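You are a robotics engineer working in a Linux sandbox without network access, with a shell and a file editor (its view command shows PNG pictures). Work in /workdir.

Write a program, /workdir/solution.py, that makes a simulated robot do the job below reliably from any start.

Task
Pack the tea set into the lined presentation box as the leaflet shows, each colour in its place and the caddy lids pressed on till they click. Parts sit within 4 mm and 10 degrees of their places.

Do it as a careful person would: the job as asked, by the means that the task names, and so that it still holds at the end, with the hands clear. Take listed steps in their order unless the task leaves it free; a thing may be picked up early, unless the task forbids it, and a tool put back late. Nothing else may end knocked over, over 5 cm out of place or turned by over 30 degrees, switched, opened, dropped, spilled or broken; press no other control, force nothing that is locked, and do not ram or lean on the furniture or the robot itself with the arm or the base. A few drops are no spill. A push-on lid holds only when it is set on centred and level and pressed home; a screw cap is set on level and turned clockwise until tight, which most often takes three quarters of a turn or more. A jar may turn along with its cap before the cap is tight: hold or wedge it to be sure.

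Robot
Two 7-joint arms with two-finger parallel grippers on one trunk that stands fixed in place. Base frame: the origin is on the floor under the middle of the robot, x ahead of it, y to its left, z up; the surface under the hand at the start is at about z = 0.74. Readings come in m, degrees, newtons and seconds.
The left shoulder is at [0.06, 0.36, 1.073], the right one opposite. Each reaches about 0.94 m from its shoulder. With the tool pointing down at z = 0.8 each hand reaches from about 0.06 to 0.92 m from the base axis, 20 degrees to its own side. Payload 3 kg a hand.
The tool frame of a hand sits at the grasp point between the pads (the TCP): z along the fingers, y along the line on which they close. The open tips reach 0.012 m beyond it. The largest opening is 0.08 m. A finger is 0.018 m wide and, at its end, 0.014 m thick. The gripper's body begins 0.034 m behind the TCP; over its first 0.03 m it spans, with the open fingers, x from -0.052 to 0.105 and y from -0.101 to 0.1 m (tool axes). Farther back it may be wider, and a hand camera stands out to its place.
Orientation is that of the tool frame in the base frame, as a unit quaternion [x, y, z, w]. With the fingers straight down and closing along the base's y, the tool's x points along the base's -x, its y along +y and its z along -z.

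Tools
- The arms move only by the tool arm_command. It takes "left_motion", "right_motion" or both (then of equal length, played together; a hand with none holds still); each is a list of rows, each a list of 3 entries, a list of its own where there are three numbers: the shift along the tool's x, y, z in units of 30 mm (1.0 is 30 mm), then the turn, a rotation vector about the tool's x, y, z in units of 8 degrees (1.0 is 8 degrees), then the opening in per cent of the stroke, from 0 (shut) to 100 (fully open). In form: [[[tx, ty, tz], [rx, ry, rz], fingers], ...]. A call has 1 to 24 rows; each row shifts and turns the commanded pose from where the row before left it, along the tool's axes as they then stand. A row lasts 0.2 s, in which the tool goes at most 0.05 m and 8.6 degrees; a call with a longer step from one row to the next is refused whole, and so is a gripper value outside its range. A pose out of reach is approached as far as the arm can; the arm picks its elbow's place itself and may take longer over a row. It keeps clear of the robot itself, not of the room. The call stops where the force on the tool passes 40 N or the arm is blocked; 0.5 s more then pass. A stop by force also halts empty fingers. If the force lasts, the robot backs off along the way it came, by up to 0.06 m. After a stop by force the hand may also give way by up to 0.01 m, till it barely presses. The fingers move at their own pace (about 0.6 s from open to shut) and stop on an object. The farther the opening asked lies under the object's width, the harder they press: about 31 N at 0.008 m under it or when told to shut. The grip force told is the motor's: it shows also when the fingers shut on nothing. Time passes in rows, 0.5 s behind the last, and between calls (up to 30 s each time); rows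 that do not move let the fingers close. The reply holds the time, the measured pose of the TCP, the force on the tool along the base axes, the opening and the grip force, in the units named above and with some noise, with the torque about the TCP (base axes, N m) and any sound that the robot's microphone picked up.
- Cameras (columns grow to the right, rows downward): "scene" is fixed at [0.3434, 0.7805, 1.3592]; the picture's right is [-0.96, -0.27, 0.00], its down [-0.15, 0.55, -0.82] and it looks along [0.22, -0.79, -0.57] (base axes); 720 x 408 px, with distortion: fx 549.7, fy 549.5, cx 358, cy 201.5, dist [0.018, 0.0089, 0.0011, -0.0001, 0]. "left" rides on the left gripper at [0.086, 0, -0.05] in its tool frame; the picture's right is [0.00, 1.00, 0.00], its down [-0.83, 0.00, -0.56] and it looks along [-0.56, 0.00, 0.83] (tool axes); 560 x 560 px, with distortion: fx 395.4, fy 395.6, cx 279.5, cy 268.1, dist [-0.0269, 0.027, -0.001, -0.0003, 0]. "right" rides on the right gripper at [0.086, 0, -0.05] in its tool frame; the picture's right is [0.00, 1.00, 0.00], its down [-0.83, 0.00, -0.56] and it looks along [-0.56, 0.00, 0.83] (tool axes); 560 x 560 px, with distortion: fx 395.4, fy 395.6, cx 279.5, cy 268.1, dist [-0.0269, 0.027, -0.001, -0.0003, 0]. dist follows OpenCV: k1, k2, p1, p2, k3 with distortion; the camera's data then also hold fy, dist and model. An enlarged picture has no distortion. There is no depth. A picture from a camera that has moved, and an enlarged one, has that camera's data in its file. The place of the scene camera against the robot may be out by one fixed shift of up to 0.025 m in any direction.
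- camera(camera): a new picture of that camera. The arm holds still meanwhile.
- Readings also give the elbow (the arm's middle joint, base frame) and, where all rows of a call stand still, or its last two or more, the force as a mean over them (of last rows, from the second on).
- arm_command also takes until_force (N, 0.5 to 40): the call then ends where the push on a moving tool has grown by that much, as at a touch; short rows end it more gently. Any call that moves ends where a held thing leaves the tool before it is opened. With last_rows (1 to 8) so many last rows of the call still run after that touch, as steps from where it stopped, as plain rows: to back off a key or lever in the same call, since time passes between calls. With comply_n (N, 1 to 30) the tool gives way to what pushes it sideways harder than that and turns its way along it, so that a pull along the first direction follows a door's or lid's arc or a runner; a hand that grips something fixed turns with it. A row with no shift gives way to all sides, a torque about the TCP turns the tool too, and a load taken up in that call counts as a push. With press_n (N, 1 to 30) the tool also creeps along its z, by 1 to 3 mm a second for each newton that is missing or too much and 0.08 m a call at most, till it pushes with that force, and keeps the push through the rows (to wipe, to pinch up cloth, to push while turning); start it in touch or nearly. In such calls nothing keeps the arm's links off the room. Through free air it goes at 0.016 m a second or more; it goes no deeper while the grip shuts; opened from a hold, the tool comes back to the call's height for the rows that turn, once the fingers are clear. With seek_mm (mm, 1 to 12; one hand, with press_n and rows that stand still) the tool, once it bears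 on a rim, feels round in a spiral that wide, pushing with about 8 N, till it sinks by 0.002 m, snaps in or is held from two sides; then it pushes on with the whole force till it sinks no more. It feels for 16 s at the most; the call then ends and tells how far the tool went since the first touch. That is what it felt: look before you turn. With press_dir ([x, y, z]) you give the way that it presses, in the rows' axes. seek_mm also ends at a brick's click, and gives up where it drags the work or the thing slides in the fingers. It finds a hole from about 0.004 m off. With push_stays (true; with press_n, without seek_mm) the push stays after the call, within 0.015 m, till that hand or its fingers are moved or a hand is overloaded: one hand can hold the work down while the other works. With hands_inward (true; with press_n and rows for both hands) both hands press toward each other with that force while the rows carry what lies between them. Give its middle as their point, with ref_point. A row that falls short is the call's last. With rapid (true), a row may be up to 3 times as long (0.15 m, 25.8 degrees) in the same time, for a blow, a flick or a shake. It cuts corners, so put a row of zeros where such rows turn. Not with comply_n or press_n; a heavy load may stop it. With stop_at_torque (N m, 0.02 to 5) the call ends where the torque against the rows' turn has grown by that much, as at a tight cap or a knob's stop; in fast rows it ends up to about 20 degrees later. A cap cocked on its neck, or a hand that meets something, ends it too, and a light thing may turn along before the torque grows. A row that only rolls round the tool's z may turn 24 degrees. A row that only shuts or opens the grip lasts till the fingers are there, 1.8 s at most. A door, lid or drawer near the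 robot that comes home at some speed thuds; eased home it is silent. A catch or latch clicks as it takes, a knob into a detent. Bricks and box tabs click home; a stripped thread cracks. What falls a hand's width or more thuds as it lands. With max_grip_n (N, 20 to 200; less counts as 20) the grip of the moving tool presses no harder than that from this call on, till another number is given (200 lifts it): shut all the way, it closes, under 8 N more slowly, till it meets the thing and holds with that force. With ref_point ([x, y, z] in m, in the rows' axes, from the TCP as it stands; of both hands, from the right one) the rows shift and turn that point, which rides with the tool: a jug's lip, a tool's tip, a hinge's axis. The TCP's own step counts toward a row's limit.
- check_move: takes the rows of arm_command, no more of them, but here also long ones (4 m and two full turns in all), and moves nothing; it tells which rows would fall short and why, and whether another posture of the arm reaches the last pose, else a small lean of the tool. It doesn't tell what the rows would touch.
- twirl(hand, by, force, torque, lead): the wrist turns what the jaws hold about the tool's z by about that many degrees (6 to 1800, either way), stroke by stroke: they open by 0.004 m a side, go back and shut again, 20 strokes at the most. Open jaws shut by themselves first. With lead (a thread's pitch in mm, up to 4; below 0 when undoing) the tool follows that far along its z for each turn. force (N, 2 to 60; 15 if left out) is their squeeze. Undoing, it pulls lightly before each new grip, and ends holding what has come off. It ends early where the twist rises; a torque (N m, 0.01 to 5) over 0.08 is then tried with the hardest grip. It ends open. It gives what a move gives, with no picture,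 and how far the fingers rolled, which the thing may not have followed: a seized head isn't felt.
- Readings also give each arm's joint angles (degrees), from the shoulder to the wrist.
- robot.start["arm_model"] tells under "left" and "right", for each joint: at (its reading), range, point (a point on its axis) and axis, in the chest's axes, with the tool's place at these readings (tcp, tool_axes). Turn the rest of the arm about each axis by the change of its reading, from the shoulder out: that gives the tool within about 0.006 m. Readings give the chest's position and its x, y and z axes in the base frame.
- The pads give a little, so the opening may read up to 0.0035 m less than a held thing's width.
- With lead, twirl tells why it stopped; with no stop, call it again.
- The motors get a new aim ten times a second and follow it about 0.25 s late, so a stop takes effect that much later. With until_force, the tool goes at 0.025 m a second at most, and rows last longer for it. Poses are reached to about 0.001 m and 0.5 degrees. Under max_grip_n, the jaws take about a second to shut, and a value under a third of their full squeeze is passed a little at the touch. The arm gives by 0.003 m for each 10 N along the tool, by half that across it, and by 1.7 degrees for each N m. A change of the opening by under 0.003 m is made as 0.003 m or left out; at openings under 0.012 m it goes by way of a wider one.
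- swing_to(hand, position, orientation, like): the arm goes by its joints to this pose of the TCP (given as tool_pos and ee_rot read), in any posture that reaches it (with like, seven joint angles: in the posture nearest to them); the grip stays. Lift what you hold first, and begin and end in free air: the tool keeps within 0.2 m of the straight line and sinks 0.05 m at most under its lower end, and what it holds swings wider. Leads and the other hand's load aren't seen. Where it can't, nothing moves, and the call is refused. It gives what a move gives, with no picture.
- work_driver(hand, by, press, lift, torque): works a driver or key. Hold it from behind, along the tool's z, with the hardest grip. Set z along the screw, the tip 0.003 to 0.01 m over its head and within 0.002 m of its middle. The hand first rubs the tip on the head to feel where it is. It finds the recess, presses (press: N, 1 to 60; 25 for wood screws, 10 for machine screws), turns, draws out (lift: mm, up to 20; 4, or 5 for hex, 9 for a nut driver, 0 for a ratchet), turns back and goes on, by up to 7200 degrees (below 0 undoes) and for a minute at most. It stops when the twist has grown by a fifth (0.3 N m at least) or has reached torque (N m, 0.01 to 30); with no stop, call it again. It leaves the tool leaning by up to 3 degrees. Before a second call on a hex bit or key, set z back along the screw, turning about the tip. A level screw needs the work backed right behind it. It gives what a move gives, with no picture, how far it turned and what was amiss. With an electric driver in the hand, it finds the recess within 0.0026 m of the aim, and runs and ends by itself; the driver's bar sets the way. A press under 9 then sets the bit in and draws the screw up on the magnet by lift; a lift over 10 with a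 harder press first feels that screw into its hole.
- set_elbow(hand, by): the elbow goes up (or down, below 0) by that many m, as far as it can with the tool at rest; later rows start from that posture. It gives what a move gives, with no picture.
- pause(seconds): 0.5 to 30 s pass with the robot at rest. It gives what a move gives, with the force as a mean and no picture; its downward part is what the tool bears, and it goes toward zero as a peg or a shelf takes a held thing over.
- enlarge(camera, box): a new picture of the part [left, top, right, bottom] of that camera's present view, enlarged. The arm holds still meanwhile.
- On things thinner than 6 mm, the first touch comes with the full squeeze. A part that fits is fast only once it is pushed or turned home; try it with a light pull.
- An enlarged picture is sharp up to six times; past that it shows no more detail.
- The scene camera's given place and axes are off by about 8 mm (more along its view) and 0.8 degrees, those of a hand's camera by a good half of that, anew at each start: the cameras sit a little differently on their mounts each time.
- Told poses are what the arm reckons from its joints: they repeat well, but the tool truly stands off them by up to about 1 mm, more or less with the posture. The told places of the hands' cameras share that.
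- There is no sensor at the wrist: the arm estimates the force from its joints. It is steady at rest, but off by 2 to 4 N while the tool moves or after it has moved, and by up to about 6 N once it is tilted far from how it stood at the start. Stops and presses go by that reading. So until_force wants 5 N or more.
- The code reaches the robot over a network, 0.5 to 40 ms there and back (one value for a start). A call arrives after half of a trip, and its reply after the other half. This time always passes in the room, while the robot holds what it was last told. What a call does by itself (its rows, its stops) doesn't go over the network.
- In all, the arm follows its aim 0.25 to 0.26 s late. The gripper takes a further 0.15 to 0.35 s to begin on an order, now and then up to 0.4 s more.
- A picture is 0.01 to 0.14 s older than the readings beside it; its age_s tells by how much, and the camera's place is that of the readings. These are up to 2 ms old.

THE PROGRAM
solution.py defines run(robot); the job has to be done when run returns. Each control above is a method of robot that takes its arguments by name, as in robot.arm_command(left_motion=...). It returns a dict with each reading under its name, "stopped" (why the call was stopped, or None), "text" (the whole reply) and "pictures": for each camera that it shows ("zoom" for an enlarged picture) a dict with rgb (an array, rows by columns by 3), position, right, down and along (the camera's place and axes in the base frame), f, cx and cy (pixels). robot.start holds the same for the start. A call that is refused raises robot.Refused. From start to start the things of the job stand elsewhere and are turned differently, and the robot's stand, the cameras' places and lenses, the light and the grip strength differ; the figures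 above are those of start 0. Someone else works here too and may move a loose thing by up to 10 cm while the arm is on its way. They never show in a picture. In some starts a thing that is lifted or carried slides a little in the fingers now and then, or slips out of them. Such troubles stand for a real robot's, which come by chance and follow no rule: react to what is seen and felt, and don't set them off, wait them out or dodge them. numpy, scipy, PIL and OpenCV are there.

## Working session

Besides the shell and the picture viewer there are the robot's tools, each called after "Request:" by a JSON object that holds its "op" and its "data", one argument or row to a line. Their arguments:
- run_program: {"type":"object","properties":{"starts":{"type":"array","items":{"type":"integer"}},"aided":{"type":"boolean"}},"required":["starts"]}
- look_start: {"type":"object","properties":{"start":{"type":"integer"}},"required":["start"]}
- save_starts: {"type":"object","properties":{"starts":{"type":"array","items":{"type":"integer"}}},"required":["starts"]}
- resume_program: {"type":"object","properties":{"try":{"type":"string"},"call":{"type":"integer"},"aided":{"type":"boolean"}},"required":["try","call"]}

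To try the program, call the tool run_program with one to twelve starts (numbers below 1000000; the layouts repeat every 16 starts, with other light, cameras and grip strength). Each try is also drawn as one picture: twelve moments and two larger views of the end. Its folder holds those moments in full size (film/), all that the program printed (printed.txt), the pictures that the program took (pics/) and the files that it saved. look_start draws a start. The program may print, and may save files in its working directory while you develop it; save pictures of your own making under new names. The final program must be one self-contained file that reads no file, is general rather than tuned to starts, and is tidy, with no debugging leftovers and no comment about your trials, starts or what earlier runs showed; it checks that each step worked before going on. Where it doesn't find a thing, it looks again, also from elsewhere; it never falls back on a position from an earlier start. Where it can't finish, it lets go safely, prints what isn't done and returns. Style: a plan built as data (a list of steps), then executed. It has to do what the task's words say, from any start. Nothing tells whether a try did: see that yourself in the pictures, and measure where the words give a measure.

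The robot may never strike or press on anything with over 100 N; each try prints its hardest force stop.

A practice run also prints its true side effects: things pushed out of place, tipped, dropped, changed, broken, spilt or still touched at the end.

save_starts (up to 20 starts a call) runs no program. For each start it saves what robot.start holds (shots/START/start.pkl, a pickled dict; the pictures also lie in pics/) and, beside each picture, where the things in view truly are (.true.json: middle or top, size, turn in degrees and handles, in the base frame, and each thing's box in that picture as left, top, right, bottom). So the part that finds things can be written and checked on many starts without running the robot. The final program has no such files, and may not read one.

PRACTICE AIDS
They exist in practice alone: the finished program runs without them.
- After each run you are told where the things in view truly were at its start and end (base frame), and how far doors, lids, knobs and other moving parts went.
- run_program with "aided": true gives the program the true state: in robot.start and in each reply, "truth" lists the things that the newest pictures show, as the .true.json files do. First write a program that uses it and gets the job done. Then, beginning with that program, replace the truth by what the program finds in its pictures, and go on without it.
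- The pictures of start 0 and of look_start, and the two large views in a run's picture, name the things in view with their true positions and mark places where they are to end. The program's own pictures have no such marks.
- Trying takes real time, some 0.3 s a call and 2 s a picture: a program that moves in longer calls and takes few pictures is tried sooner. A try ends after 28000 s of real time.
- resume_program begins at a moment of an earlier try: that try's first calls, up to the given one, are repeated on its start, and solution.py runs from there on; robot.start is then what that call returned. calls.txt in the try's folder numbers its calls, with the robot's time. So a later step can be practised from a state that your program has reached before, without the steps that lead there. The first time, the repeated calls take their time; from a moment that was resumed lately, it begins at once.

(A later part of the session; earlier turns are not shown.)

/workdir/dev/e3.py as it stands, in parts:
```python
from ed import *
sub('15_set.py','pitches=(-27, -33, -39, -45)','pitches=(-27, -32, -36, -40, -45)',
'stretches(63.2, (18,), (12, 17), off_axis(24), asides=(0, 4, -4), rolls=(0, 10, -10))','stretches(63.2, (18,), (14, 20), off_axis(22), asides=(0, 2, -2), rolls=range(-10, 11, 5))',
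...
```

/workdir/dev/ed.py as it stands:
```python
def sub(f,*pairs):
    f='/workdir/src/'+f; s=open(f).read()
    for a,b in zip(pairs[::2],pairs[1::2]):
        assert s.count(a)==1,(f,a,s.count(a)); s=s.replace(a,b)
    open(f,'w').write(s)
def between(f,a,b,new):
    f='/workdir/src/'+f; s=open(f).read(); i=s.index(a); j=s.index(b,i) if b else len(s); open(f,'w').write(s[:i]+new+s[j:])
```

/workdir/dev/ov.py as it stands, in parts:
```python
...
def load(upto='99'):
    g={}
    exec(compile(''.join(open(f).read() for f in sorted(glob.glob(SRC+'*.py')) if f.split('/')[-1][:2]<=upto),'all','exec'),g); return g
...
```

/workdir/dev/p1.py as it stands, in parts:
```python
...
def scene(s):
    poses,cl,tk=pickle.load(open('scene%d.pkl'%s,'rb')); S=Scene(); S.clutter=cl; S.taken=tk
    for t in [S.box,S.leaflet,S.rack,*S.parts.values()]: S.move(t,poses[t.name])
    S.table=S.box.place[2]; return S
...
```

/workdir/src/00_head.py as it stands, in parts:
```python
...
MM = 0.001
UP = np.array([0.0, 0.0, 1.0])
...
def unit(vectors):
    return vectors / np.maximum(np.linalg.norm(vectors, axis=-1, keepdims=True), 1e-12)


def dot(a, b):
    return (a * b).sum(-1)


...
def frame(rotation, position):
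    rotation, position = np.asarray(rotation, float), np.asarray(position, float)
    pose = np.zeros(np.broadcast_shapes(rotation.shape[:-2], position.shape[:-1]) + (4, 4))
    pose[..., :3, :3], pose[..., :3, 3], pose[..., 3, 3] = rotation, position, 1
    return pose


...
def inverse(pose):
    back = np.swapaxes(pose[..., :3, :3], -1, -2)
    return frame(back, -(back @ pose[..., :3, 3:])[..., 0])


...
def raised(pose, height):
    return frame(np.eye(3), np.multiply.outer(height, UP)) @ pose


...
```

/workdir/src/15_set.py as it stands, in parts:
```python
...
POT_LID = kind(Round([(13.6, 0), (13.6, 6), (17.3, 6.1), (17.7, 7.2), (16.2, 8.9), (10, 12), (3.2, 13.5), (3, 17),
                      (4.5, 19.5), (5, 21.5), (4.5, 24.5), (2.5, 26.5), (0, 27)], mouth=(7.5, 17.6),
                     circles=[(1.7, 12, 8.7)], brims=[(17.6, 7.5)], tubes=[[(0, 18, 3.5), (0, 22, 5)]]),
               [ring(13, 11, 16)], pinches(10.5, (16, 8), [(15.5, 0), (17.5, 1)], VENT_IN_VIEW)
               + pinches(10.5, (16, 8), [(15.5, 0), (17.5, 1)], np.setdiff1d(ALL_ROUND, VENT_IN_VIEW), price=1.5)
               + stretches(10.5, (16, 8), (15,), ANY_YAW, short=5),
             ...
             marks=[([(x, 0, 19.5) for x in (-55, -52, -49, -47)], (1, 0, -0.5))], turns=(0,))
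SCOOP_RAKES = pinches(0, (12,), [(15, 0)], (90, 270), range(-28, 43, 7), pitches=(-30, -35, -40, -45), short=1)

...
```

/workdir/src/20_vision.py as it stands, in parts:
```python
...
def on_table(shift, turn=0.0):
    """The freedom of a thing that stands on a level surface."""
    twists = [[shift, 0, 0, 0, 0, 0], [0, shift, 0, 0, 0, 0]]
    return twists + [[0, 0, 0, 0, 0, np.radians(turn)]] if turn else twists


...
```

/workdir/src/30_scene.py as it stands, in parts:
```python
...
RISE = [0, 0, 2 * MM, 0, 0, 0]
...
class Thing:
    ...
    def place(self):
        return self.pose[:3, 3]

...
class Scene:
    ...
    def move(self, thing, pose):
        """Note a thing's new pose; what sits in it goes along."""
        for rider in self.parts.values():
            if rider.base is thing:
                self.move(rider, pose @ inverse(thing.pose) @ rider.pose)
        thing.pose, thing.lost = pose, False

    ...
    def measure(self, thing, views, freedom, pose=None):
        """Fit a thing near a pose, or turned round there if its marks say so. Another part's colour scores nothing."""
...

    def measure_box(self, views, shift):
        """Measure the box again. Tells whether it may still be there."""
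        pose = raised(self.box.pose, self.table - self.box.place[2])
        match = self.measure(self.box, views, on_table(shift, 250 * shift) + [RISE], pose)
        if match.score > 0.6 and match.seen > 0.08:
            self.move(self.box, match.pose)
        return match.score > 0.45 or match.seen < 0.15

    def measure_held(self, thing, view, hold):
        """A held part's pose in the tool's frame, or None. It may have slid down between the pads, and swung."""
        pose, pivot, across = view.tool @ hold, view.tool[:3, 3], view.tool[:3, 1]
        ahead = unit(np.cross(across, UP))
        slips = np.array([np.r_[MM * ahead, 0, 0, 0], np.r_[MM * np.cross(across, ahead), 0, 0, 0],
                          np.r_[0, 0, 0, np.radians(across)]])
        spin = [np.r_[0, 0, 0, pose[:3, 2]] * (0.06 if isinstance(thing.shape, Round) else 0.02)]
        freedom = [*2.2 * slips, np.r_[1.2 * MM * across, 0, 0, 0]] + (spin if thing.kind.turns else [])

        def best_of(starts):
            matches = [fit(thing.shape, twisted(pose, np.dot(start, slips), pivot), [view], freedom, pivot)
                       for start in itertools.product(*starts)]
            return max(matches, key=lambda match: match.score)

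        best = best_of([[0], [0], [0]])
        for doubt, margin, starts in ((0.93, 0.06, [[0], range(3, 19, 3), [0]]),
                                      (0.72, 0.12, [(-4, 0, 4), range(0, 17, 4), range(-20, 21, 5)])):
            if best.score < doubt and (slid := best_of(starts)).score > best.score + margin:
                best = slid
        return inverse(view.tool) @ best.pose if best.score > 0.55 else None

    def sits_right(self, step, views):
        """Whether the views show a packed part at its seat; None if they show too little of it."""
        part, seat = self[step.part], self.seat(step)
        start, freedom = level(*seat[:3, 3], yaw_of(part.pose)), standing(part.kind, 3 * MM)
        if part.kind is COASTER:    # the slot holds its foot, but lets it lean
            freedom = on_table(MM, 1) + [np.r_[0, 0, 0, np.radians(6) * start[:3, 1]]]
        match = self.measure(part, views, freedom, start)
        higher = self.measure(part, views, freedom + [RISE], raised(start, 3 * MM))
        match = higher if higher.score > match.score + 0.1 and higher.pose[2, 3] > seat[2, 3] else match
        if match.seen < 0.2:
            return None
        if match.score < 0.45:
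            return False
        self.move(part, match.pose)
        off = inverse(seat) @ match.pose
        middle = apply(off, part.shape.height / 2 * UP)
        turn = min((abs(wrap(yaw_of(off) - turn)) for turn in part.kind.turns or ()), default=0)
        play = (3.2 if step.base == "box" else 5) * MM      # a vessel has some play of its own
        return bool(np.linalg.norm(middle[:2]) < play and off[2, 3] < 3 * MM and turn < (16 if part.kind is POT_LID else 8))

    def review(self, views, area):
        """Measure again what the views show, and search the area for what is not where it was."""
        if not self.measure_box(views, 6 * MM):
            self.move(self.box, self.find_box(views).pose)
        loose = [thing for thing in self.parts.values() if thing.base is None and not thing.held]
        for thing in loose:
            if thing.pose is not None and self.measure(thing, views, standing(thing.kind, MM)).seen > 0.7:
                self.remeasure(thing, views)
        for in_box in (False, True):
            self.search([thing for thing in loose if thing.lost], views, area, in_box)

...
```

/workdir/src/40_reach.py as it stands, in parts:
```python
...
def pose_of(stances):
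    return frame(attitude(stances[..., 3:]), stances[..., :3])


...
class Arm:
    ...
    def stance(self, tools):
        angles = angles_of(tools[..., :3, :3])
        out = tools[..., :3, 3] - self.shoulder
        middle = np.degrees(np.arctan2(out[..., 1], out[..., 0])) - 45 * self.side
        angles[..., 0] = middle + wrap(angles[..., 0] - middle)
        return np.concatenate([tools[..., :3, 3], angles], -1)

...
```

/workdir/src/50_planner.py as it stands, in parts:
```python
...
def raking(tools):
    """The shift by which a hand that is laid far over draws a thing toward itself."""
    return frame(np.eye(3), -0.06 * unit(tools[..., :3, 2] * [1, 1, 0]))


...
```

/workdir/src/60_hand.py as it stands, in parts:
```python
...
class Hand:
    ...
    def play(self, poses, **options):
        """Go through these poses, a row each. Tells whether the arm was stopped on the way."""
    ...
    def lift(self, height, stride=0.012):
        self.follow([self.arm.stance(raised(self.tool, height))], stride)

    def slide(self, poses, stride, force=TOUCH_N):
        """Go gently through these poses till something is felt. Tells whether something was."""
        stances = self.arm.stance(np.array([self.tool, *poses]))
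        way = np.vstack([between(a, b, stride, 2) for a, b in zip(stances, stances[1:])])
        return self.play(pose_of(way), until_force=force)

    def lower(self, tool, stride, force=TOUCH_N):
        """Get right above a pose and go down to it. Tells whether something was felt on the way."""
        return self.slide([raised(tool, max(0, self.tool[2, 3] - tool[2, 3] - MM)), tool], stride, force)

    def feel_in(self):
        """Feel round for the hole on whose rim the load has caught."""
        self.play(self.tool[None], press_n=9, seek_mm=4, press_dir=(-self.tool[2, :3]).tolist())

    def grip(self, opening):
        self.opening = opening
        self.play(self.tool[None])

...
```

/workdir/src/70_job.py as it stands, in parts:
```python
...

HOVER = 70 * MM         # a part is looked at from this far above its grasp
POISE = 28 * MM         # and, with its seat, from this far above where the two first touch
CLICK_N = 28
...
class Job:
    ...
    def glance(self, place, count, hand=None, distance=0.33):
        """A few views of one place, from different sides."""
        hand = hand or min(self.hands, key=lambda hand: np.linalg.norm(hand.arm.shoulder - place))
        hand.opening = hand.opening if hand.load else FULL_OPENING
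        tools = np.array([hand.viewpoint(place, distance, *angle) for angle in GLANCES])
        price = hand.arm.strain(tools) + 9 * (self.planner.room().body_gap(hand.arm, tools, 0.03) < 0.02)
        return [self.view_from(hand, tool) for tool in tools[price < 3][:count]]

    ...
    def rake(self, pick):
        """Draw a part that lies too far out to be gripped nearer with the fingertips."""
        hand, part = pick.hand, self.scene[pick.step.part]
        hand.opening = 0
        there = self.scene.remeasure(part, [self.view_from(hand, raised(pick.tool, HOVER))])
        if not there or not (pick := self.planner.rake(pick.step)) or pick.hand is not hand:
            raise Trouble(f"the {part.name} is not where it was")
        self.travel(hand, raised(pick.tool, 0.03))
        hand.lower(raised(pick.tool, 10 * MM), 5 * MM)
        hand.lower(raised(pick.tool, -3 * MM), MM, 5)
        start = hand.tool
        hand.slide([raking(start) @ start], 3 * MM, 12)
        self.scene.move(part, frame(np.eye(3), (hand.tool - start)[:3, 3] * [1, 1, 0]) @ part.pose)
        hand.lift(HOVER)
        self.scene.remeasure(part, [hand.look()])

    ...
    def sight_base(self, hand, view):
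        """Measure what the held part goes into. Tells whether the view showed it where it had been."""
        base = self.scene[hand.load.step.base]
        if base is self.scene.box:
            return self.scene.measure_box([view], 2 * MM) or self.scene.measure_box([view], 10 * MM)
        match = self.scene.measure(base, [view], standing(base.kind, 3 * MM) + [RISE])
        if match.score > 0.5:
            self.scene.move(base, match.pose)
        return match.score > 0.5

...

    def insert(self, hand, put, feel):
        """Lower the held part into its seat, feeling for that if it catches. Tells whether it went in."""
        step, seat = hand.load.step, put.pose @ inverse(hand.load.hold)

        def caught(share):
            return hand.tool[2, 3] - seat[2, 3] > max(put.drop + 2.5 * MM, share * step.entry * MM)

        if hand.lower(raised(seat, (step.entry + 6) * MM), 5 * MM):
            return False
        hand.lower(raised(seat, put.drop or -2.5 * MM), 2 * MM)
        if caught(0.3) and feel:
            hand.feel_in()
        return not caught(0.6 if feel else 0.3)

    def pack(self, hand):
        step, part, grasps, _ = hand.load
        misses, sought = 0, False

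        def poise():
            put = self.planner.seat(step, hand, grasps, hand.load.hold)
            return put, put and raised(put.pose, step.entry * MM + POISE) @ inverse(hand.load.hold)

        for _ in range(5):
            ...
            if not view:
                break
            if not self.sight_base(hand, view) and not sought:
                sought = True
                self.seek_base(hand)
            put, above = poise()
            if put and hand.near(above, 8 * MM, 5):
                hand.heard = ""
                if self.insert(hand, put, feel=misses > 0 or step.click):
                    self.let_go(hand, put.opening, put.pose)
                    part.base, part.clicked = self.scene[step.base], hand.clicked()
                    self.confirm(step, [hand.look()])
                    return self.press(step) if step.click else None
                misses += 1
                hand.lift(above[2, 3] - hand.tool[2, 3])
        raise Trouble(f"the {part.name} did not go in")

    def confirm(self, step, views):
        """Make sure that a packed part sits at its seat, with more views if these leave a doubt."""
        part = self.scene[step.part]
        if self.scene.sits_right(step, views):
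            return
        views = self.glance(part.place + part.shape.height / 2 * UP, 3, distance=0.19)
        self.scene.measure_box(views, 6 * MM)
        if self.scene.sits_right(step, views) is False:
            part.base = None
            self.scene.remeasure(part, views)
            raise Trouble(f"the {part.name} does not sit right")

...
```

```bash
cd /workdir/dev && export OMP_NUM_THREADS=1 OPENBLAS_NUM_THREADS=1 && ls ../runs/019_start67 ../runs/019_start67/film; cat > e1.py <<'EOF'
from ed import *
between('30_scene.py','    def measure_box(','    def measure_held(','''    def measure_box(self, views):
        """Measure the box again, ever farther from where it was. Tells whether it may still be there."""
        pose = raised(self.box.pose, self.table - self.box.place[2])
        for shift in np.array([2, 6, 14]) * MM:
            match = self.measure(self.box, views, on_table(shift, 250 * shift) + [RISE], pose)
            if match.score > 0.8:
                break
        if match.score > 0.8 and match.seen > 0.08:
            self.move(self.box, match.pose)
        return match.score > 0.8 or match.seen < 0.08

''')
sub('30_scene.py','''        higher = self.measure(part, views, freedom + [RISE], raised(start, 3 * MM))
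        match = higher if higher.score > match.score + 0.1 and higher.pose[2, 3] > seat[2, 3] else match
''','''        for height in np.array([3, 7, 11]) * MM if match.score < 0.9 else ():
            higher = self.measure(part, views, freedom + [RISE], raised(start, height))
            if higher.score > match.score + 0.1 and higher.pose[2, 3] > seat[2, 3]:
                match = higher
''',
'''"""Whether the views show a packed part at its seat; None if they show too little of it."""''',
'''"""Whether the views show a packed part at its seat; None if they leave that open."""''',
'''        return bool(np.linalg.norm(middle[:2]) < play and off[2, 3] < 3 * MM and turn < (16 if part.kind is POT_LID else 8))
''','''        if np.linalg.norm(middle[:2]) > play or off[2, 3] > 3 * MM or turn > (16 if part.kind is POT_LID else 8):
            return False
        return match.score > 0.62 or None
''',
'if not self.measure_box(views, 6 * MM):','if not self.measure_box(views):')
between('60_hand.py','    def feel_in(','    def grip(','''    def drag(self, tool):
        """Go to a pose nearby while bearing down lightly."""
        start = self.arm.stance(self.tool)
        way = np.vstack([3 * [start], between(start, self.arm.stance(tool), 3.2 * MM, 2)])
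        self.play(pose_of(way), press_n=5, press_dir=(-self.tool[2, :3]).tolist())

''')
sub('15_set.py','pitches=(-30, -35, -40, -45), short=1)','pitches=(-30, -35, -40, -45))')
sub('70_job.py','hand.slide([raking(start) @ start], 3 * MM, 12)','hand.drag(raking(start) @ start)',
'return self.scene.measure_box([view], 2 * MM) or self.scene.measure_box([view], 10 * MM)','return self.scene.measure_box([view])',
'''        if self.scene.sits_right(step, views):
            return
        views = self.glance(part.place + part.shape.height / 2 * UP, 3, distance=0.19)
        self.scene.measure_box(views, 6 * MM)
''','''        self.scene.measure_box(views)
        if self.scene.sits_right(step, views):
            return
        views = self.glance(part.place + part.shape.height / 2 * UP, 3, distance=0.19)
        self.scene.measure_box(views)
''',
'if self.insert(hand, put, feel=misses > 0 or step.click):','if self.insert(hand, put, again=misses > 0):',
'''
HOVER = 70''','''# Shifts at which to try a part that catches on the rim of its seat, in mm: (ahead, aside) as the hand sees it
PECKS = [(0, 0), (2.4, 0), (-2.4, 0), (0, 1.8), (0, -1.8), (4.8, 0), (-4.8, 0), (2, 2), (-2, 2), (-2, -2), (2, -2)]

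HOVER = 70''')
between('70_job.py','    def insert(','    def pack(','''    def insert(self, hand, put, again):
        """Lower the held part into its seat; after a miss, try round that as well. Tells whether it went in."""
        step, seat = hand.load.step, put.pose @ inverse(hand.load.hold)
        aside = unit(seat[:3, 1] * [1, 1, 0])
        deep = max(put.drop + 2.5 * MM, (0.6 if again or step.click else 0.3) * step.entry * MM)
        for peck in PECKS if again else PECKS[:1]:
            tool = frame(np.eye(3), np.dot(peck, [np.cross(aside, UP), aside]) * MM) @ seat
            over = raised(tool, (step.entry + 6) * MM)
            if any(peck):
                hand.lift(over[2, 3] + 3 * MM - hand.tool[2, 3])
            if hand.lower(over, 5 * MM):
                break
            hand.lower(raised(tool, put.drop or -2.5 * MM), 2 * MM)
            if hand.tool[2, 3] - seat[2, 3] < deep:
                return True
        return False

''')
EOF
python3 e1.py; ./build.sh debug
```

```text
../runs/019_start67:
calls.txt
film
film.png
fits.pkl
log.txt
pics
printed.txt
rec.pkl
solution.py

../runs/019_start67/film:
00_0s.png
01_25s.png
02_87s.png
03_116s.png
04_149s.png
05_189s.png
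06_271s.png
07_342s.png
08_428s.png
09_531s.png
10_744s.png
11_828s.png
2064 solution.py
```

Request:
{"op": "run_program", "data": {
  "starts": [83,68,69,70,71,72,73,74,75,76,77,78]
}}

```text
start 83: the program ran to its end; ended at 995 s after 495 calls; force stops 0; side effects: none; picture: runs/023_start83/film.png
truly, at the start (base frame, m): lined presentation box middle [0.669, -0.047, 0.759], turned -87.0 degrees; tasting cup middle [0.424, 0.235, 0.754], turned 58.0 degrees; tasting cup middle [0.457, -0.072, 0.754], turned 173.0 degrees; tasting cup middle [0.574, 0.202, 0.754], turned -26.0 degrees; tasting cup middle [0.655, 0.27, 0.754], turned -70.0 degrees; tasting cup middle [0.748, 0.218, 0.754], turned 89.0 degrees; tasting cup middle [0.674, 0.188, 0.754], turned -155.0 degrees; little teapot middle [0.937, 0.239, 0.765], turned -105.0 degrees; little teapot lid middle [0.791, 0.283, 0.754], turned 109.0 degrees; sharing pitcher middle [0.846, -0.185, 0.764], turned 89.0 degrees; tea strainer middle [0.846, -0.088, 0.75], turned 87.0 degrees; sample caddy middle [0.611, -0.327, 0.765], turned -88.0 degrees; sample caddy middle [0.427, -0.235, 0.765], turned 52.0 degrees; cup coaster middle [0.779, -0.283, 0.772], turned -82.0 degrees; cup coaster middle [0.782, -0.308, 0.772], turned -82.0 degrees; cup coaster middle [0.786, -0.332, 0.772], turned -82.0 degrees
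truly, at the end (base frame, m): lined presentation box middle [0.67, -0.047, 0.759], turned -87.0 degrees; tasting cup middle [0.649, 0.08, 0.764], turned 126.0 degrees; tasting cup middle [0.655, 0.017, 0.764], turned 173.0 degrees; tasting cup middle [0.658, -0.047, 0.764], turned 44.0 degrees; tasting cup middle [0.59, 0.077, 0.764], turned -111.0 degrees; tasting cup middle [0.592, 0.012, 0.764], turned 19.0 degrees; tasting cup middle [0.595, -0.051, 0.764], turned 116.0 degrees; little teapot middle [0.733, -0.009, 0.776], turned -87.0 degrees; little teapot lid middle [0.734, -0.016, 0.805], turned -88.0 degrees; sharing pitcher middle [0.735, -0.106, 0.774], turned -178.0 degrees; tea strainer middle [0.734, -0.105, 0.796], turned 78.0 degrees; sample caddy middle [0.727, 0.088, 0.775], turned -28.0 degrees; sample caddy middle [0.741, -0.175, 0.775], turned 122.0 degrees; cup coaster middle [0.67, -0.184, 0.777], turned -87.0 degrees; cup coaster middle [0.668, -0.159, 0.777], turned 93.0 degrees; cup coaster middle [0.667, -0.134, 0.777], turned -87.0 degrees
the pitcher slipped out of the fingers
the pitcher needs another grasp
the pitcher did not go in
the red lid slipped out of the fingers
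the scoop did not go in
the scoop did not go in
the scoop did not go in
the scoop did not go in
the scoop did not go in
the scoop did not go in
Not done: scoop

start 68: the program ran to its end; ended at 877 s after 472 calls; force stops 1, the hardest at 40 N; side effects: cs up c tipped; cs up c was pushed out of place; picture: runs/023_start68/film.png
truly, at the start (base frame, m): lined presentation box middle [0.68, 0.05, 0.759], turned -90.0 degrees; tasting cup middle [0.646, 0.36, 0.754], turned 33.0 degrees; tasting cup middle [0.432, 0.247, 0.754], turned -170.0 degrees; tasting cup middle [0.732, 0.35, 0.754], turned -136.0 degrees; tasting cup middle [0.522, 0.269, 0.754], turned 161.0 degrees; tasting cup middle [0.838, 0.199, 0.754], turned 70.0 degrees; tasting cup middle [0.457, 0.082, 0.754], turned -158.0 degrees; little teapot middle [0.834, 0.305, 0.765], turned -75.0 degrees; little teapot lid middle [0.939, 0.351, 0.754], turned -95.0 degrees; sharing pitcher middle [0.845, 0.097, 0.764], turned 7.0 degrees; tea strainer middle [0.84, -0.009, 0.75], turned 99.0 degrees; sample caddy middle [0.7, -0.244, 0.765], turned -176.0 degrees; sample caddy middle [0.81, -0.315, 0.765], turned 179.0 degrees; cup coaster middle [0.781, -0.171, 0.772], turned -87.0 degrees; cup coaster middle [0.782, -0.196, 0.772], turned -87.0 degrees; cup coaster middle [0.784, -0.221, 0.772], turned -87.0 degrees
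truly, at the end (base frame, m): lined presentation box middle [0.68, 0.05, 0.759], turned -90.0 degrees; tasting cup middle [0.669, 0.179, 0.764], turned 113.0 degrees; tasting cup middle [0.669, 0.113, 0.764], turned 90.0 degrees; tasting cup middle [0.669, 0.05, 0.764], turned -146.0 degrees; tasting cup middle [0.606, 0.178, 0.764], turned 121.0 degrees; tasting cup middle [0.606, 0.115, 0.764], turned 60.0 degrees; tasting cup middle [0.606, 0.051, 0.764], turned -87.0 degrees; little teapot middle [0.744, 0.085, 0.775], turned -90.0 degrees; little teapot lid middle [0.744, 0.079, 0.804], turned -89.0 degrees; sharing pitcher middle [0.744, -0.012, 0.774], turned -179.0 degrees; tea strainer middle [0.745, -0.011, 0.796], turned 0.0 degrees; sample caddy middle [0.745, 0.181, 0.775], turned -116.0 degrees; sample caddy middle [0.866, -0.222, 0.763], turned -93.0 degrees; cup coaster middle [0.671, -0.087, 0.777], turned -90.0 degrees; cup coaster middle [0.672, -0.062, 0.777], turned -90.0 degrees; cup coaster middle [0.673, -0.037, 0.777], turned -90.0 degrees
the hand met something on its way
the hand did not get to where it was sent
the hand did not get to where it was sent
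the hand did not get to where it was sent
the hand did not get to where it was sent
the green caddy slipped out of the fingers
the green caddy was not found
the green caddy was not found
the coaster 1 could not be gripped
the coaster 1 is not where it was
the coaster 1 is not where it was
Not done: green caddy, green lid

start 69: the program ran to its end; ended at 607 s after 320 calls; force stops 0; side effects: none; picture: runs/023_start69/film.png
truly, at the start (base frame, m): lined presentation box middle [0.63, 0.0, 0.759], turned -90.0 degrees; tasting cup middle [0.413, 0.175, 0.754], turned 46.0 degrees; tasting cup middle [0.631, 0.303, 0.754], turned -153.0 degrees; tasting cup middle [0.704, 0.211, 0.754], turned 93.0 degrees; tasting cup middle [0.536, 0.266, 0.754], turned -164.0 degrees; tasting cup middle [0.864, 0.299, 0.754], turned 134.0 degrees; tasting cup middle [0.402, 0.26, 0.754], turned -12.0 degrees; little teapot middle [0.73, 0.307, 0.765], turned -61.0 degrees; little teapot lid middle [0.785, 0.093, 0.754], turned -92.0 degrees; sharing pitcher middle [0.799, 0.034, 0.764], turned 179.0 degrees; tea strainer middle [0.794, -0.141, 0.75], turned 77.0 degrees; sample caddy middle [0.406, -0.151, 0.765], turned 160.0 degrees; sample caddy middle [0.437, -0.074, 0.765], turned -118.0 degrees; cup coaster middle [0.708, -0.234, 0.772], turned -95.0 degrees; cup coaster middle [0.706, -0.259, 0.772], turned -95.0 degrees; cup coaster middle [0.704, -0.284, 0.772], turned -95.0 degrees
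truly, at the end (base frame, m): lined presentation box middle [0.63, 0.0, 0.759], turned -90.0 degrees; tasting cup middle [0.618, 0.128, 0.764], turned -44.0 degrees; tasting cup middle [0.617, 0.064, 0.764], turned -105.0 degrees; tasting cup middle [0.618, 0.0, 0.764], turned 43.0 degrees; tasting cup middle [0.556, 0.128, 0.764], turned 156.0 degrees; tasting cup middle [0.556, 0.064, 0.764], turned 114.0 degrees; tasting cup middle [0.555, 0.0, 0.764], turned 38.0 degrees; little teapot middle [0.692, 0.033, 0.776], turned -90.0 degrees; little teapot lid middle [0.692, 0.026, 0.805], turned -87.0 degrees; sharing pitcher middle [0.696, -0.062, 0.774], turned 179.0 degrees; tea strainer middle [0.697, -0.062, 0.796], turned 57.0 degrees; sample caddy middle [0.695, 0.132, 0.775], turned -140.0 degrees; sample caddy middle [0.694, -0.13, 0.775], turned -179.0 degrees; cup coaster middle [0.622, -0.137, 0.777], turned -90.0 degrees; cup coaster middle [0.622, -0.109, 0.777], turned -90.0 degrees; cup coaster middle [0.623, -0.086, 0.777], turned -90.0 degrees
The tea set is packed.

start 70: the program ran to its end; ended at 646 s after 326 calls; force stops 0; side effects: none; picture: runs/023_start70/film.png
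truly, at the start (base frame, m): lined presentation box middle [0.517, -0.061, 0.759], turned 170.0 degrees; tasting cup middle [0.673, 0.186, 0.754], turned 179.0 degrees; tasting cup middle [0.599, 0.149, 0.754], turned -173.0 degrees; tasting cup middle [0.51, 0.169, 0.754], turned 5.0 degrees; tasting cup middle [0.593, 0.221, 0.754], turned 165.0 degrees; tasting cup middle [0.78, -0.038, 0.754], turned -92.0 degrees; tasting cup middle [0.383, 0.176, 0.754], turned 37.0 degrees; little teapot middle [0.847, 0.235, 0.765], turned 55.0 degrees; little teapot lid middle [0.818, 0.042, 0.754], turned 76.0 degrees; sharing pitcher middle [0.77, 0.134, 0.764], turned -12.0 degrees; tea strainer middle [0.85, -0.09, 0.75], turned 90.0 degrees; sample caddy middle [0.545, -0.308, 0.765], turned 124.0 degrees; sample caddy middle [0.931, -0.358, 0.765], turned 51.0 degrees; cup coaster middle [0.814, -0.262, 0.772], turned -112.0 degrees; cup coaster middle [0.805, -0.286, 0.772], turned -112.0 degrees; cup coaster middle [0.796, -0.309, 0.772], turned -112.0 degrees
truly, at the end (base frame, m): lined presentation box middle [0.517, -0.06, 0.759], turned 170.0 degrees; tasting cup middle [0.645, -0.072, 0.764], turned 89.0 degrees; tasting cup middle [0.583, -0.061, 0.764], turned -134.0 degrees; tasting cup middle [0.519, -0.048, 0.764], turned -15.0 degrees; tasting cup middle [0.657, -0.01, 0.764], turned -125.0 degrees; tasting cup middle [0.594, 0.001, 0.764], turned -42.0 degrees; tasting cup middle [0.531, 0.012, 0.764], turned -13.0 degrees; little teapot middle [0.539, -0.13, 0.775], turned 169.0 degrees; little teapot lid middle [0.531, -0.128, 0.804], turned 170.0 degrees; sharing pitcher middle [0.443, -0.112, 0.774], turned 80.0 degrees; tea strainer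 middle [0.442, -0.112, 0.796], turned -109.0 degrees; sample caddy middle [0.635, -0.148, 0.775], turned 144.0 degrees; sample caddy middle [0.376, -0.1, 0.775], turned -108.0 degrees; cup coaster middle [0.383, -0.028, 0.777], turned -10.0 degrees; cup coaster middle [0.411, -0.032, 0.777], turned 170.0 degrees; cup coaster middle [0.433, -0.037, 0.777], turned 169.0 degrees
The tea set is packed.

start 71: the program ran to its end; ended at 844 s after 420 calls; force stops 0; side effects: none; picture: runs/023_start71/film.png
truly, at the start (base frame, m): lined presentation box middle [0.632, -0.1, 0.759], turned -90.0 degrees; tasting cup middle [0.333, 0.086, 0.754], turned 46.0 degrees; tasting cup middle [0.586, 0.146, 0.754], turned -45.0 degrees; tasting cup middle [0.404, -0.011, 0.754], turned 11.0 degrees; tasting cup middle [0.475, 0.111, 0.754], turned 180.0 degrees; tasting cup middle [0.696, 0.122, 0.754], turned 116.0 degrees; tasting cup middle [0.46, -0.09, 0.754], turned -24.0 degrees; little teapot middle [0.837, 0.189, 0.765], turned 51.0 degrees; little teapot lid middle [0.782, 0.056, 0.754], turned -159.0 degrees; sharing pitcher middle [0.797, -0.03, 0.764], turned -73.0 degrees; tea strainer middle [0.465, -0.251, 0.75], turned 18.0 degrees; sample caddy middle [0.526, -0.386, 0.765], turned 170.0 degrees; sample caddy middle [0.391, -0.366, 0.765], turned -73.0 degrees; cup coaster middle [0.663, -0.31, 0.772], turned -81.0 degrees; cup coaster middle [0.667, -0.334, 0.772], turned -81.0 degrees; cup coaster middle [0.671, -0.359, 0.772], turned -81.0 degrees
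truly, at the end (base frame, m): lined presentation box middle [0.632, -0.1, 0.759], turned -90.0 degrees; tasting cup middle [0.619, 0.028, 0.764], turned 95.0 degrees; tasting cup middle [0.619, -0.037, 0.764], turned -124.0 degrees; tasting cup middle [0.621, -0.1, 0.764], turned 2.0 degrees; tasting cup middle [0.556, 0.027, 0.764], turned 140.0 degrees; tasting cup middle [0.556, -0.036, 0.764], turned 166.0 degrees; tasting cup middle [0.556, -0.1, 0.764], turned -14.0 degrees; little teapot middle [0.696, -0.064, 0.775], turned -90.0 degrees; little teapot lid middle [0.696, -0.073, 0.804], turned -92.0 degrees; sharing pitcher middle [0.696, -0.162, 0.774], turned -178.0 degrees; tea strainer middle [0.696, -0.161, 0.796], turned 37.0 degrees; sample caddy middle [0.695, 0.032, 0.775], turned -131.0 degrees; sample caddy middle [0.697, -0.23, 0.775], turned -53.0 degrees; cup coaster middle [0.625, -0.237, 0.777], turned -90.0 degrees; cup coaster middle [0.625, -0.212, 0.777], turned -90.0 degrees; cup coaster middle [0.624, -0.187, 0.777], turned -89.0 degrees
the pitcher is not where it was
the scoop slipped out of the fingers
the scoop slipped out of the fingers
the scoop did not go in
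the scoop did not go in
the scoop did not go in
the scoop did not go in
the scoop did not go in
Not done: scoop

start 72: the program ran to its end; ended at 649 s after 338 calls; force stops 0; side effects: none; picture: runs/023_start72/film.png
truly, at the start (base frame, m): lined presentation box middle [0.63, 0.0, 0.759], turned -90.0 degrees; tasting cup middle [0.493, 0.305, 0.754], turned -120.0 degrees; tasting cup middle [0.578, 0.304, 0.754], turned 73.0 degrees; tasting cup middle [0.762, 0.275, 0.754], turned 110.0 degrees; tasting cup middle [0.39, 0.119, 0.754], turned 55.0 degrees; tasting cup middle [0.468, 0.116, 0.754], turned -104.0 degrees; tasting cup middle [0.582, 0.221, 0.754], turned -12.0 degrees; little teapot middle [0.853, 0.279, 0.765], turned -106.0 degrees; little teapot lid middle [0.69, 0.231, 0.754], turned 107.0 degrees; sharing pitcher middle [0.789, 0.038, 0.764], turned 160.0 degrees; tea strainer middle [0.8, -0.04, 0.75], turned 90.0 degrees; sample caddy middle [0.423, -0.014, 0.765], turned 62.0 degrees; sample caddy middle [0.374, -0.142, 0.765], turned 58.0 degrees; cup coaster middle [0.633, -0.252, 0.772], turned -92.0 degrees; cup coaster middle [0.632, -0.277, 0.772], turned -92.0 degrees; cup coaster middle [0.631, -0.302, 0.772], turned -92.0 degrees
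truly, at the end (base frame, m): lined presentation box middle [0.63, 0.0, 0.759], turned -90.0 degrees; tasting cup middle [0.618, 0.128, 0.764], turned -29.0 degrees; tasting cup middle [0.619, 0.065, 0.764], turned 63.0 degrees; tasting cup middle [0.619, 0.001, 0.764], turned 119.0 degrees; tasting cup middle [0.555, 0.128, 0.764], turned 55.0 degrees; tasting cup middle [0.557, 0.064, 0.764], turned -104.0 degrees; tasting cup middle [0.556, 0.0, 0.764], turned -42.0 degrees; little teapot middle [0.694, 0.035, 0.775], turned -89.0 degrees; little teapot lid middle [0.694, 0.029, 0.804], turned -90.0 degrees; sharing pitcher middle [0.694, -0.062, 0.774], turned 180.0 degrees; tea strainer middle [0.694, -0.062, 0.796], turned 70.0 degrees; sample caddy middle [0.694, 0.132, 0.775], turned 32.0 degrees; sample caddy middle [0.694, -0.13, 0.775], turned 107.0 degrees; cup coaster middle [0.621, -0.136, 0.777], turned -90.0 degrees; cup coaster middle [0.623, -0.112, 0.777], turned -90.0 degrees; cup coaster middle [0.622, -0.087, 0.777], turned -90.0 degrees
The tea set is packed.

start 73: the program ran to its end; ended at 632 s after 330 calls; force stops 0; side effects: none; picture: runs/023_start73/film.png
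truly, at the start (base frame, m): lined presentation box middle [0.63, 0.1, 0.759], turned -90.0 degrees; tasting cup middle [0.786, 0.153, 0.754], turned -27.0 degrees; tasting cup middle [0.384, 0.188, 0.754], turned 96.0 degrees; tasting cup middle [0.64, 0.398, 0.754], turned 132.0 degrees; tasting cup middle [0.409, 0.098, 0.754], turned -78.0 degrees; tasting cup middle [0.534, 0.335, 0.754], turned -140.0 degrees; tasting cup middle [0.69, 0.316, 0.754], turned -109.0 degrees; little teapot middle [0.826, 0.4, 0.765], turned 57.0 degrees; little teapot lid middle [0.462, 0.176, 0.754], turned -111.0 degrees; sharing pitcher middle [0.795, 0.251, 0.764], turned 165.0 degrees; tea strainer middle [0.858, -0.186, 0.75], turned -116.0 degrees; sample caddy middle [0.476, 0.02, 0.765], turned -88.0 degrees; sample caddy middle [0.511, -0.153, 0.765], turned -167.0 degrees; cup coaster middle [0.722, -0.146, 0.772], turned -98.0 degrees; cup coaster middle [0.719, -0.171, 0.772], turned -98.0 degrees; cup coaster middle [0.715, -0.196, 0.772], turned -98.0 degrees
truly, at the end (base frame, m): lined presentation box middle [0.63, 0.1, 0.759], turned -90.0 degrees; tasting cup middle [0.618, 0.229, 0.764], turned 33.0 degrees; tasting cup middle [0.618, 0.164, 0.764], turned 17.0 degrees; tasting cup middle [0.619, 0.1, 0.764], turned -158.0 degrees; tasting cup middle [0.556, 0.227, 0.764], turned -118.0 degrees; tasting cup middle [0.557, 0.164, 0.764], turned -90.0 degrees; tasting cup middle [0.556, 0.101, 0.764], turned -139.0 degrees; little teapot middle [0.694, 0.135, 0.775], turned -91.0 degrees; little teapot lid middle [0.694, 0.128, 0.804], turned -89.0 degrees; sharing pitcher middle [0.696, 0.039, 0.774], turned -179.0 degrees; tea strainer middle [0.697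, 0.039, 0.796], turned -114.0 degrees; sample caddy middle [0.694, 0.231, 0.775], turned -48.0 degrees; sample caddy middle [0.694, -0.03, 0.775], turned -107.0 degrees; cup coaster middle [0.622, -0.037, 0.777], turned -90.0 degrees; cup coaster middle [0.622, -0.012, 0.777], turned -90.0 degrees; cup coaster middle [0.623, 0.013, 0.777], turned -90.0 degrees
The tea set is packed.

start 74: the program ran to its end; ended at 825 s after 461 calls; force stops 0; side effects: none; picture: runs/023_start74/film.png
truly, at the start (base frame, m): lined presentation box middle [0.63, 0.0, 0.759], turned -90.0 degrees; tasting cup middle [0.437, 0.126, 0.754], turned -138.0 degrees; tasting cup middle [0.449, 0.236, 0.754], turned -76.0 degrees; tasting cup middle [0.679, 0.258, 0.754], turned 86.0 degrees; tasting cup middle [0.562, 0.22, 0.754], turned -9.0 degrees; tasting cup middle [0.773, 0.215, 0.754], turned -104.0 degrees; tasting cup middle [0.603, 0.303, 0.754], turned 0.0 degrees; little teapot middle [0.88, 0.3, 0.765], turned -80.0 degrees; little teapot lid middle [0.793, 0.145, 0.754], turned -115.0 degrees; sharing pitcher middle [0.8, 0.064, 0.764], turned -179.0 degrees; tea strainer middle [0.787, -0.099, 0.75], turned 93.0 degrees; sample caddy middle [0.372, -0.125, 0.765], turned -4.0 degrees; sample caddy middle [0.452, -0.204, 0.765], turned -18.0 degrees; cup coaster middle [0.597, -0.217, 0.772], turned -89.0 degrees; cup coaster middle [0.598, -0.242, 0.772], turned -89.0 degrees; cup coaster middle [0.598, -0.267, 0.772], turned -89.0 degrees
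truly, at the end (base frame, m): lined presentation box middle [0.63, 0.0, 0.759], turned -90.0 degrees; tasting cup middle [0.617, 0.128, 0.764], turned 132.0 degrees; tasting cup middle [0.619, 0.064, 0.764], turned -15.0 degrees; tasting cup middle [0.618, 0.0, 0.764], turned 23.0 degrees; tasting cup middle [0.556, 0.128, 0.764], turned 10.0 degrees; tasting cup middle [0.556, 0.064, 0.764], turned -75.0 degrees; tasting cup middle [0.557, 0.0, 0.764], turned -41.0 degrees; little teapot middle [0.692, 0.034, 0.776], turned -89.0 degrees; little teapot lid middle [0.692, 0.027, 0.805], turned -88.0 degrees; sharing pitcher middle [0.694, -0.062, 0.774], turned -179.0 degrees; tea strainer middle [0.694, -0.062, 0.796], turned 103.0 degrees; sample caddy middle [0.695, 0.131, 0.775], turned 26.0 degrees; sample caddy middle [0.695, -0.13, 0.775], turned -14.0 degrees; cup coaster middle [0.623, -0.136, 0.777], turned -90.0 degrees; cup coaster middle [0.622, -0.112, 0.777], turned -90.0 degrees; cup coaster middle [0.622, -0.086, 0.777], turned -90.0 degrees
the green caddy slipped out of the fingers
the green caddy does not sit right
the green caddy was not found
the green caddy was not found
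the green caddy was not found
Not done: green caddy, green lid

start 75: the program ran to its end; ended at 702 s after 351 calls; force stops 0; side effects: none; picture: runs/023_start75/film.png
truly, at the start (base frame, m): lined presentation box middle [0.68, -0.05, 0.759], turned -90.0 degrees; tasting cup middle [0.62, 0.156, 0.754], turned 91.0 degrees; tasting cup middle [0.528, -0.144, 0.754], turned -179.0 degrees; tasting cup middle [0.764, 0.272, 0.754], turned 10.0 degrees; tasting cup middle [0.658, 0.227, 0.754], turned -161.0 degrees; tasting cup middle [0.745, 0.179, 0.754], turned 81.0 degrees; tasting cup middle [0.434, 0.115, 0.754], turned -66.0 degrees; little teapot middle [0.853, 0.239, 0.765], turned 71.0 degrees; little teapot lid middle [0.833, 0.096, 0.754], turned 92.0 degrees; sharing pitcher middle [0.84, 0.006, 0.764], turned 106.0 degrees; tea strainer middle [0.838, -0.115, 0.75], turned 95.0 degrees; sample caddy middle [0.522, 0.091, 0.765], turned 125.0 degrees; sample caddy middle [0.584, -0.32, 0.765], turned -85.0 degrees; cup coaster middle [0.762, -0.252, 0.772], turned -87.0 degrees; cup coaster middle [0.763, -0.277, 0.772], turned -87.0 degrees; cup coaster middle [0.764, -0.302, 0.772], turned -87.0 degrees
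truly, at the end (base frame, m): lined presentation box middle [0.68, -0.05, 0.759], turned -90.0 degrees; tasting cup middle [0.668, 0.077, 0.764], turned 31.0 degrees; tasting cup middle [0.668, 0.015, 0.764], turned -139.0 degrees; tasting cup middle [0.668, -0.049, 0.764], turned 0.0 degrees; tasting cup middle [0.607, 0.078, 0.764], turned 159.0 degrees; tasting cup middle [0.607, 0.014, 0.764], turned 2.0 degrees; tasting cup middle [0.607, -0.049, 0.764], turned 4.0 degrees; little teapot middle [0.745, -0.015, 0.776], turned -91.0 degrees; little teapot lid middle [0.746, -0.022, 0.805], turned -92.0 degrees; sharing pitcher middle [0.745, -0.111, 0.774], turned -179.0 degrees; tea strainer middle [0.745, -0.111, 0.796], turned 95.0 degrees; sample caddy middle [0.745, 0.081, 0.775], turned 174.0 degrees; sample caddy middle [0.744, -0.18, 0.775], turned -144.0 degrees; cup coaster middle [0.673, -0.186, 0.777], turned -90.0 degrees; cup coaster middle [0.673, -0.161, 0.777], turned 90.0 degrees; cup coaster middle [0.672, -0.139, 0.777], turned -90.0 degrees
the coaster 1 needs another grasp
The tea set is packed.

start 76: the program ran to its end; ended at 663 s after 346 calls; force stops 0; side effects: none; picture: runs/023_start76/film.png
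truly, at the start (base frame, m): lined presentation box middle [0.63, 0.0, 0.759], turned -90.0 degrees; tasting cup middle [0.502, 0.267, 0.754], turned -40.0 degrees; tasting cup middle [0.459, 0.074, 0.754], turned -174.0 degrees; tasting cup middle [0.944, 0.287, 0.754], turned 158.0 degrees; tasting cup middle [0.588, 0.321, 0.754], turned 36.0 degrees; tasting cup middle [0.584, 0.231, 0.754], turned -118.0 degrees; tasting cup middle [0.672, 0.235, 0.754], turned 77.0 degrees; little teapot middle [0.794, 0.202, 0.765], turned -93.0 degrees; little teapot lid middle [0.812, 0.119, 0.754], turned -175.0 degrees; sharing pitcher middle [0.785, -0.147, 0.764], turned 100.0 degrees; tea strainer middle [0.796, -0.004, 0.75], turned 80.0 degrees; sample caddy middle [0.42, -0.01, 0.765], turned 52.0 degrees; sample caddy middle [0.411, -0.317, 0.765], turned -62.0 degrees; cup coaster middle [0.656, -0.267, 0.772], turned -104.0 degrees; cup coaster middle [0.65, -0.291, 0.772], turned -104.0 degrees; cup coaster middle [0.644, -0.316, 0.772], turned -104.0 degrees
truly, at the end (base frame, m): lined presentation box middle [0.63, 0.001, 0.759], turned -90.0 degrees; tasting cup middle [0.617, 0.128, 0.764], turned -130.0 degrees; tasting cup middle [0.617, 0.064, 0.764], turned 175.0 degrees; tasting cup middle [0.618, 0.001, 0.764], turned -91.0 degrees; tasting cup middle [0.557, 0.129, 0.764], turned -4.0 degrees; tasting cup middle [0.556, 0.065, 0.764], turned 162.0 degrees; tasting cup middle [0.557, 0.002, 0.764], turned 57.0 degrees; little teapot middle [0.694, 0.035, 0.775], turned -90.0 degrees; little teapot lid middle [0.695, 0.029, 0.804], turned -91.0 degrees; sharing pitcher middle [0.694, -0.061, 0.774], turned -179.0 degrees; tea strainer middle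 [0.694, -0.061, 0.796], turned 79.0 degrees; sample caddy middle [0.695, 0.133, 0.775], turned 72.0 degrees; sample caddy middle [0.694, -0.129, 0.775], turned -12.0 degrees; cup coaster middle [0.622, -0.136, 0.777], turned -90.0 degrees; cup coaster middle [0.622, -0.111, 0.777], turned -90.0 degrees; cup coaster middle [0.622, -0.087, 0.777], turned -90.0 degrees
the pitcher could not be gripped
The tea set is packed.

start 77: the program ran to its end; ended at 646 s after 336 calls; force stops 0; side effects: none; picture: runs/023_start77/film.png
truly, at the start (base frame, m): lined presentation box middle [0.63, 0.0, 0.759], turned -90.0 degrees; tasting cup middle [0.531, 0.317, 0.754], turned -15.0 degrees; tasting cup middle [0.44, 0.133, 0.754], turned -175.0 degrees; tasting cup middle [0.66, 0.293, 0.754], turned -127.0 degrees; tasting cup middle [0.381, 0.228, 0.754], turned 55.0 degrees; tasting cup middle [0.698, 0.212, 0.754], turned 99.0 degrees; tasting cup middle [0.537, 0.219, 0.754], turned 116.0 degrees; little teapot middle [0.79, 0.311, 0.765], turned -21.0 degrees; little teapot lid middle [0.801, 0.046, 0.754], turned 112.0 degrees; sharing pitcher middle [0.783, 0.2, 0.764], turned -1.0 degrees; tea strainer middle [0.797, -0.065, 0.75], turned 87.0 degrees; sample caddy middle [0.384, -0.065, 0.765], turned -12.0 degrees; sample caddy middle [0.468, -0.126, 0.765], turned 175.0 degrees; cup coaster middle [0.614, -0.203, 0.772], turned -84.0 degrees; cup coaster middle [0.617, -0.227, 0.772], turned -84.0 degrees; cup coaster middle [0.62, -0.252, 0.772], turned -84.0 degrees
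truly, at the end (base frame, m): lined presentation box middle [0.63, 0.0, 0.759], turned -90.0 degrees; tasting cup middle [0.619, 0.128, 0.764], turned 65.0 degrees; tasting cup middle [0.619, 0.065, 0.764], turned 175.0 degrees; tasting cup middle [0.618, 0.0, 0.764], turned -137.0 degrees; tasting cup middle [0.555, 0.128, 0.764], turned -166.0 degrees; tasting cup middle [0.556, 0.064, 0.764], turned 159.0 degrees; tasting cup middle [0.557, -0.001, 0.764], turned 126.0 degrees; little teapot middle [0.695, 0.034, 0.775], turned -90.0 degrees; little teapot lid middle [0.695, 0.027, 0.805], turned -91.0 degrees; sharing pitcher middle [0.694, -0.062, 0.774], turned 179.0 degrees; tea strainer middle [0.694, -0.061, 0.796], turned 87.0 degrees; sample caddy middle [0.695, 0.132, 0.775], turned 98.0 degrees; sample caddy middle [0.694, -0.13, 0.775], turned 114.0 degrees; cup coaster middle [0.623, -0.137, 0.777], turned -90.0 degrees; cup coaster middle [0.622, -0.112, 0.777], turned -89.0 degrees; cup coaster middle [0.622, -0.087, 0.777], turned 90.0 degrees
The tea set is packed.

start 78: the program ran to its end; ended at 807 s after 397 calls; force stops 0; side effects: none; picture: runs/023_start78/film.png
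truly, at the start (base frame, m): lined presentation box middle [0.629, -0.042, 0.759], turned -88.0 degrees; tasting cup middle [0.9, 0.225, 0.754], turned -108.0 degrees; tasting cup middle [0.455, 0.079, 0.754], turned 102.0 degrees; tasting cup middle [0.382, 0.257, 0.754], turned 27.0 degrees; tasting cup middle [0.571, 0.178, 0.754], turned -89.0 degrees; tasting cup middle [0.655, 0.178, 0.754], turned 142.0 degrees; tasting cup middle [0.374, 0.127, 0.754], turned -45.0 degrees; little teapot middle [0.76, 0.236, 0.765], turned -28.0 degrees; little teapot lid middle [0.644, 0.253, 0.754], turned -17.0 degrees; sharing pitcher middle [0.797, 0.009, 0.764], turned 179.0 degrees; tea strainer middle [0.79, -0.107, 0.75], turned 90.0 degrees; sample caddy middle [0.574, -0.333, 0.765], turned 112.0 degrees; sample caddy middle [0.496, -0.321, 0.765], turned -62.0 degrees; cup coaster middle [0.735, -0.304, 0.772], turned -92.0 degrees; cup coaster middle [0.734, -0.329, 0.772], turned -92.0 degrees; cup coaster middle [0.734, -0.354, 0.772], turned -92.0 degrees
truly, at the end (base frame, m): lined presentation box middle [0.629, -0.042, 0.759], turned -88.0 degrees; tasting cup middle [0.612, 0.085, 0.764], turned 143.0 degrees; tasting cup middle [0.615, 0.021, 0.764], turned 132.0 degrees; tasting cup middle [0.617, -0.043, 0.764], turned 17.0 degrees; tasting cup middle [0.551, 0.083, 0.764], turned -79.0 degrees; tasting cup middle [0.553, 0.019, 0.764], turned 171.0 degrees; tasting cup middle [0.554, -0.045, 0.764], turned 25.0 degrees; little teapot middle [0.691, -0.006, 0.775], turned -88.0 degrees; little teapot lid middle [0.691, -0.012, 0.804], turned -86.0 degrees; sharing pitcher middle [0.694, -0.102, 0.774], turned -178.0 degrees; tea strainer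 middle [0.694, -0.103, 0.796], turned 102.0 degrees; sample caddy middle [0.689, 0.091, 0.775], turned 172.0 degrees; sample caddy middle [0.697, -0.172, 0.775], turned -62.0 degrees; cup coaster middle [0.624, -0.18, 0.777], turned -88.0 degrees; cup coaster middle [0.624, -0.154, 0.777], turned -88.0 degrees; cup coaster middle [0.624, -0.13, 0.777], turned 92.0 degrees
the coaster 1 could not be gripped
the coaster 1 could not be gripped
the coaster 1 could not be gripped
the coaster 1 could not be gripped
the coaster 1 could not be gripped
the coaster 1 could not be gripped
Not done: coaster 1
```

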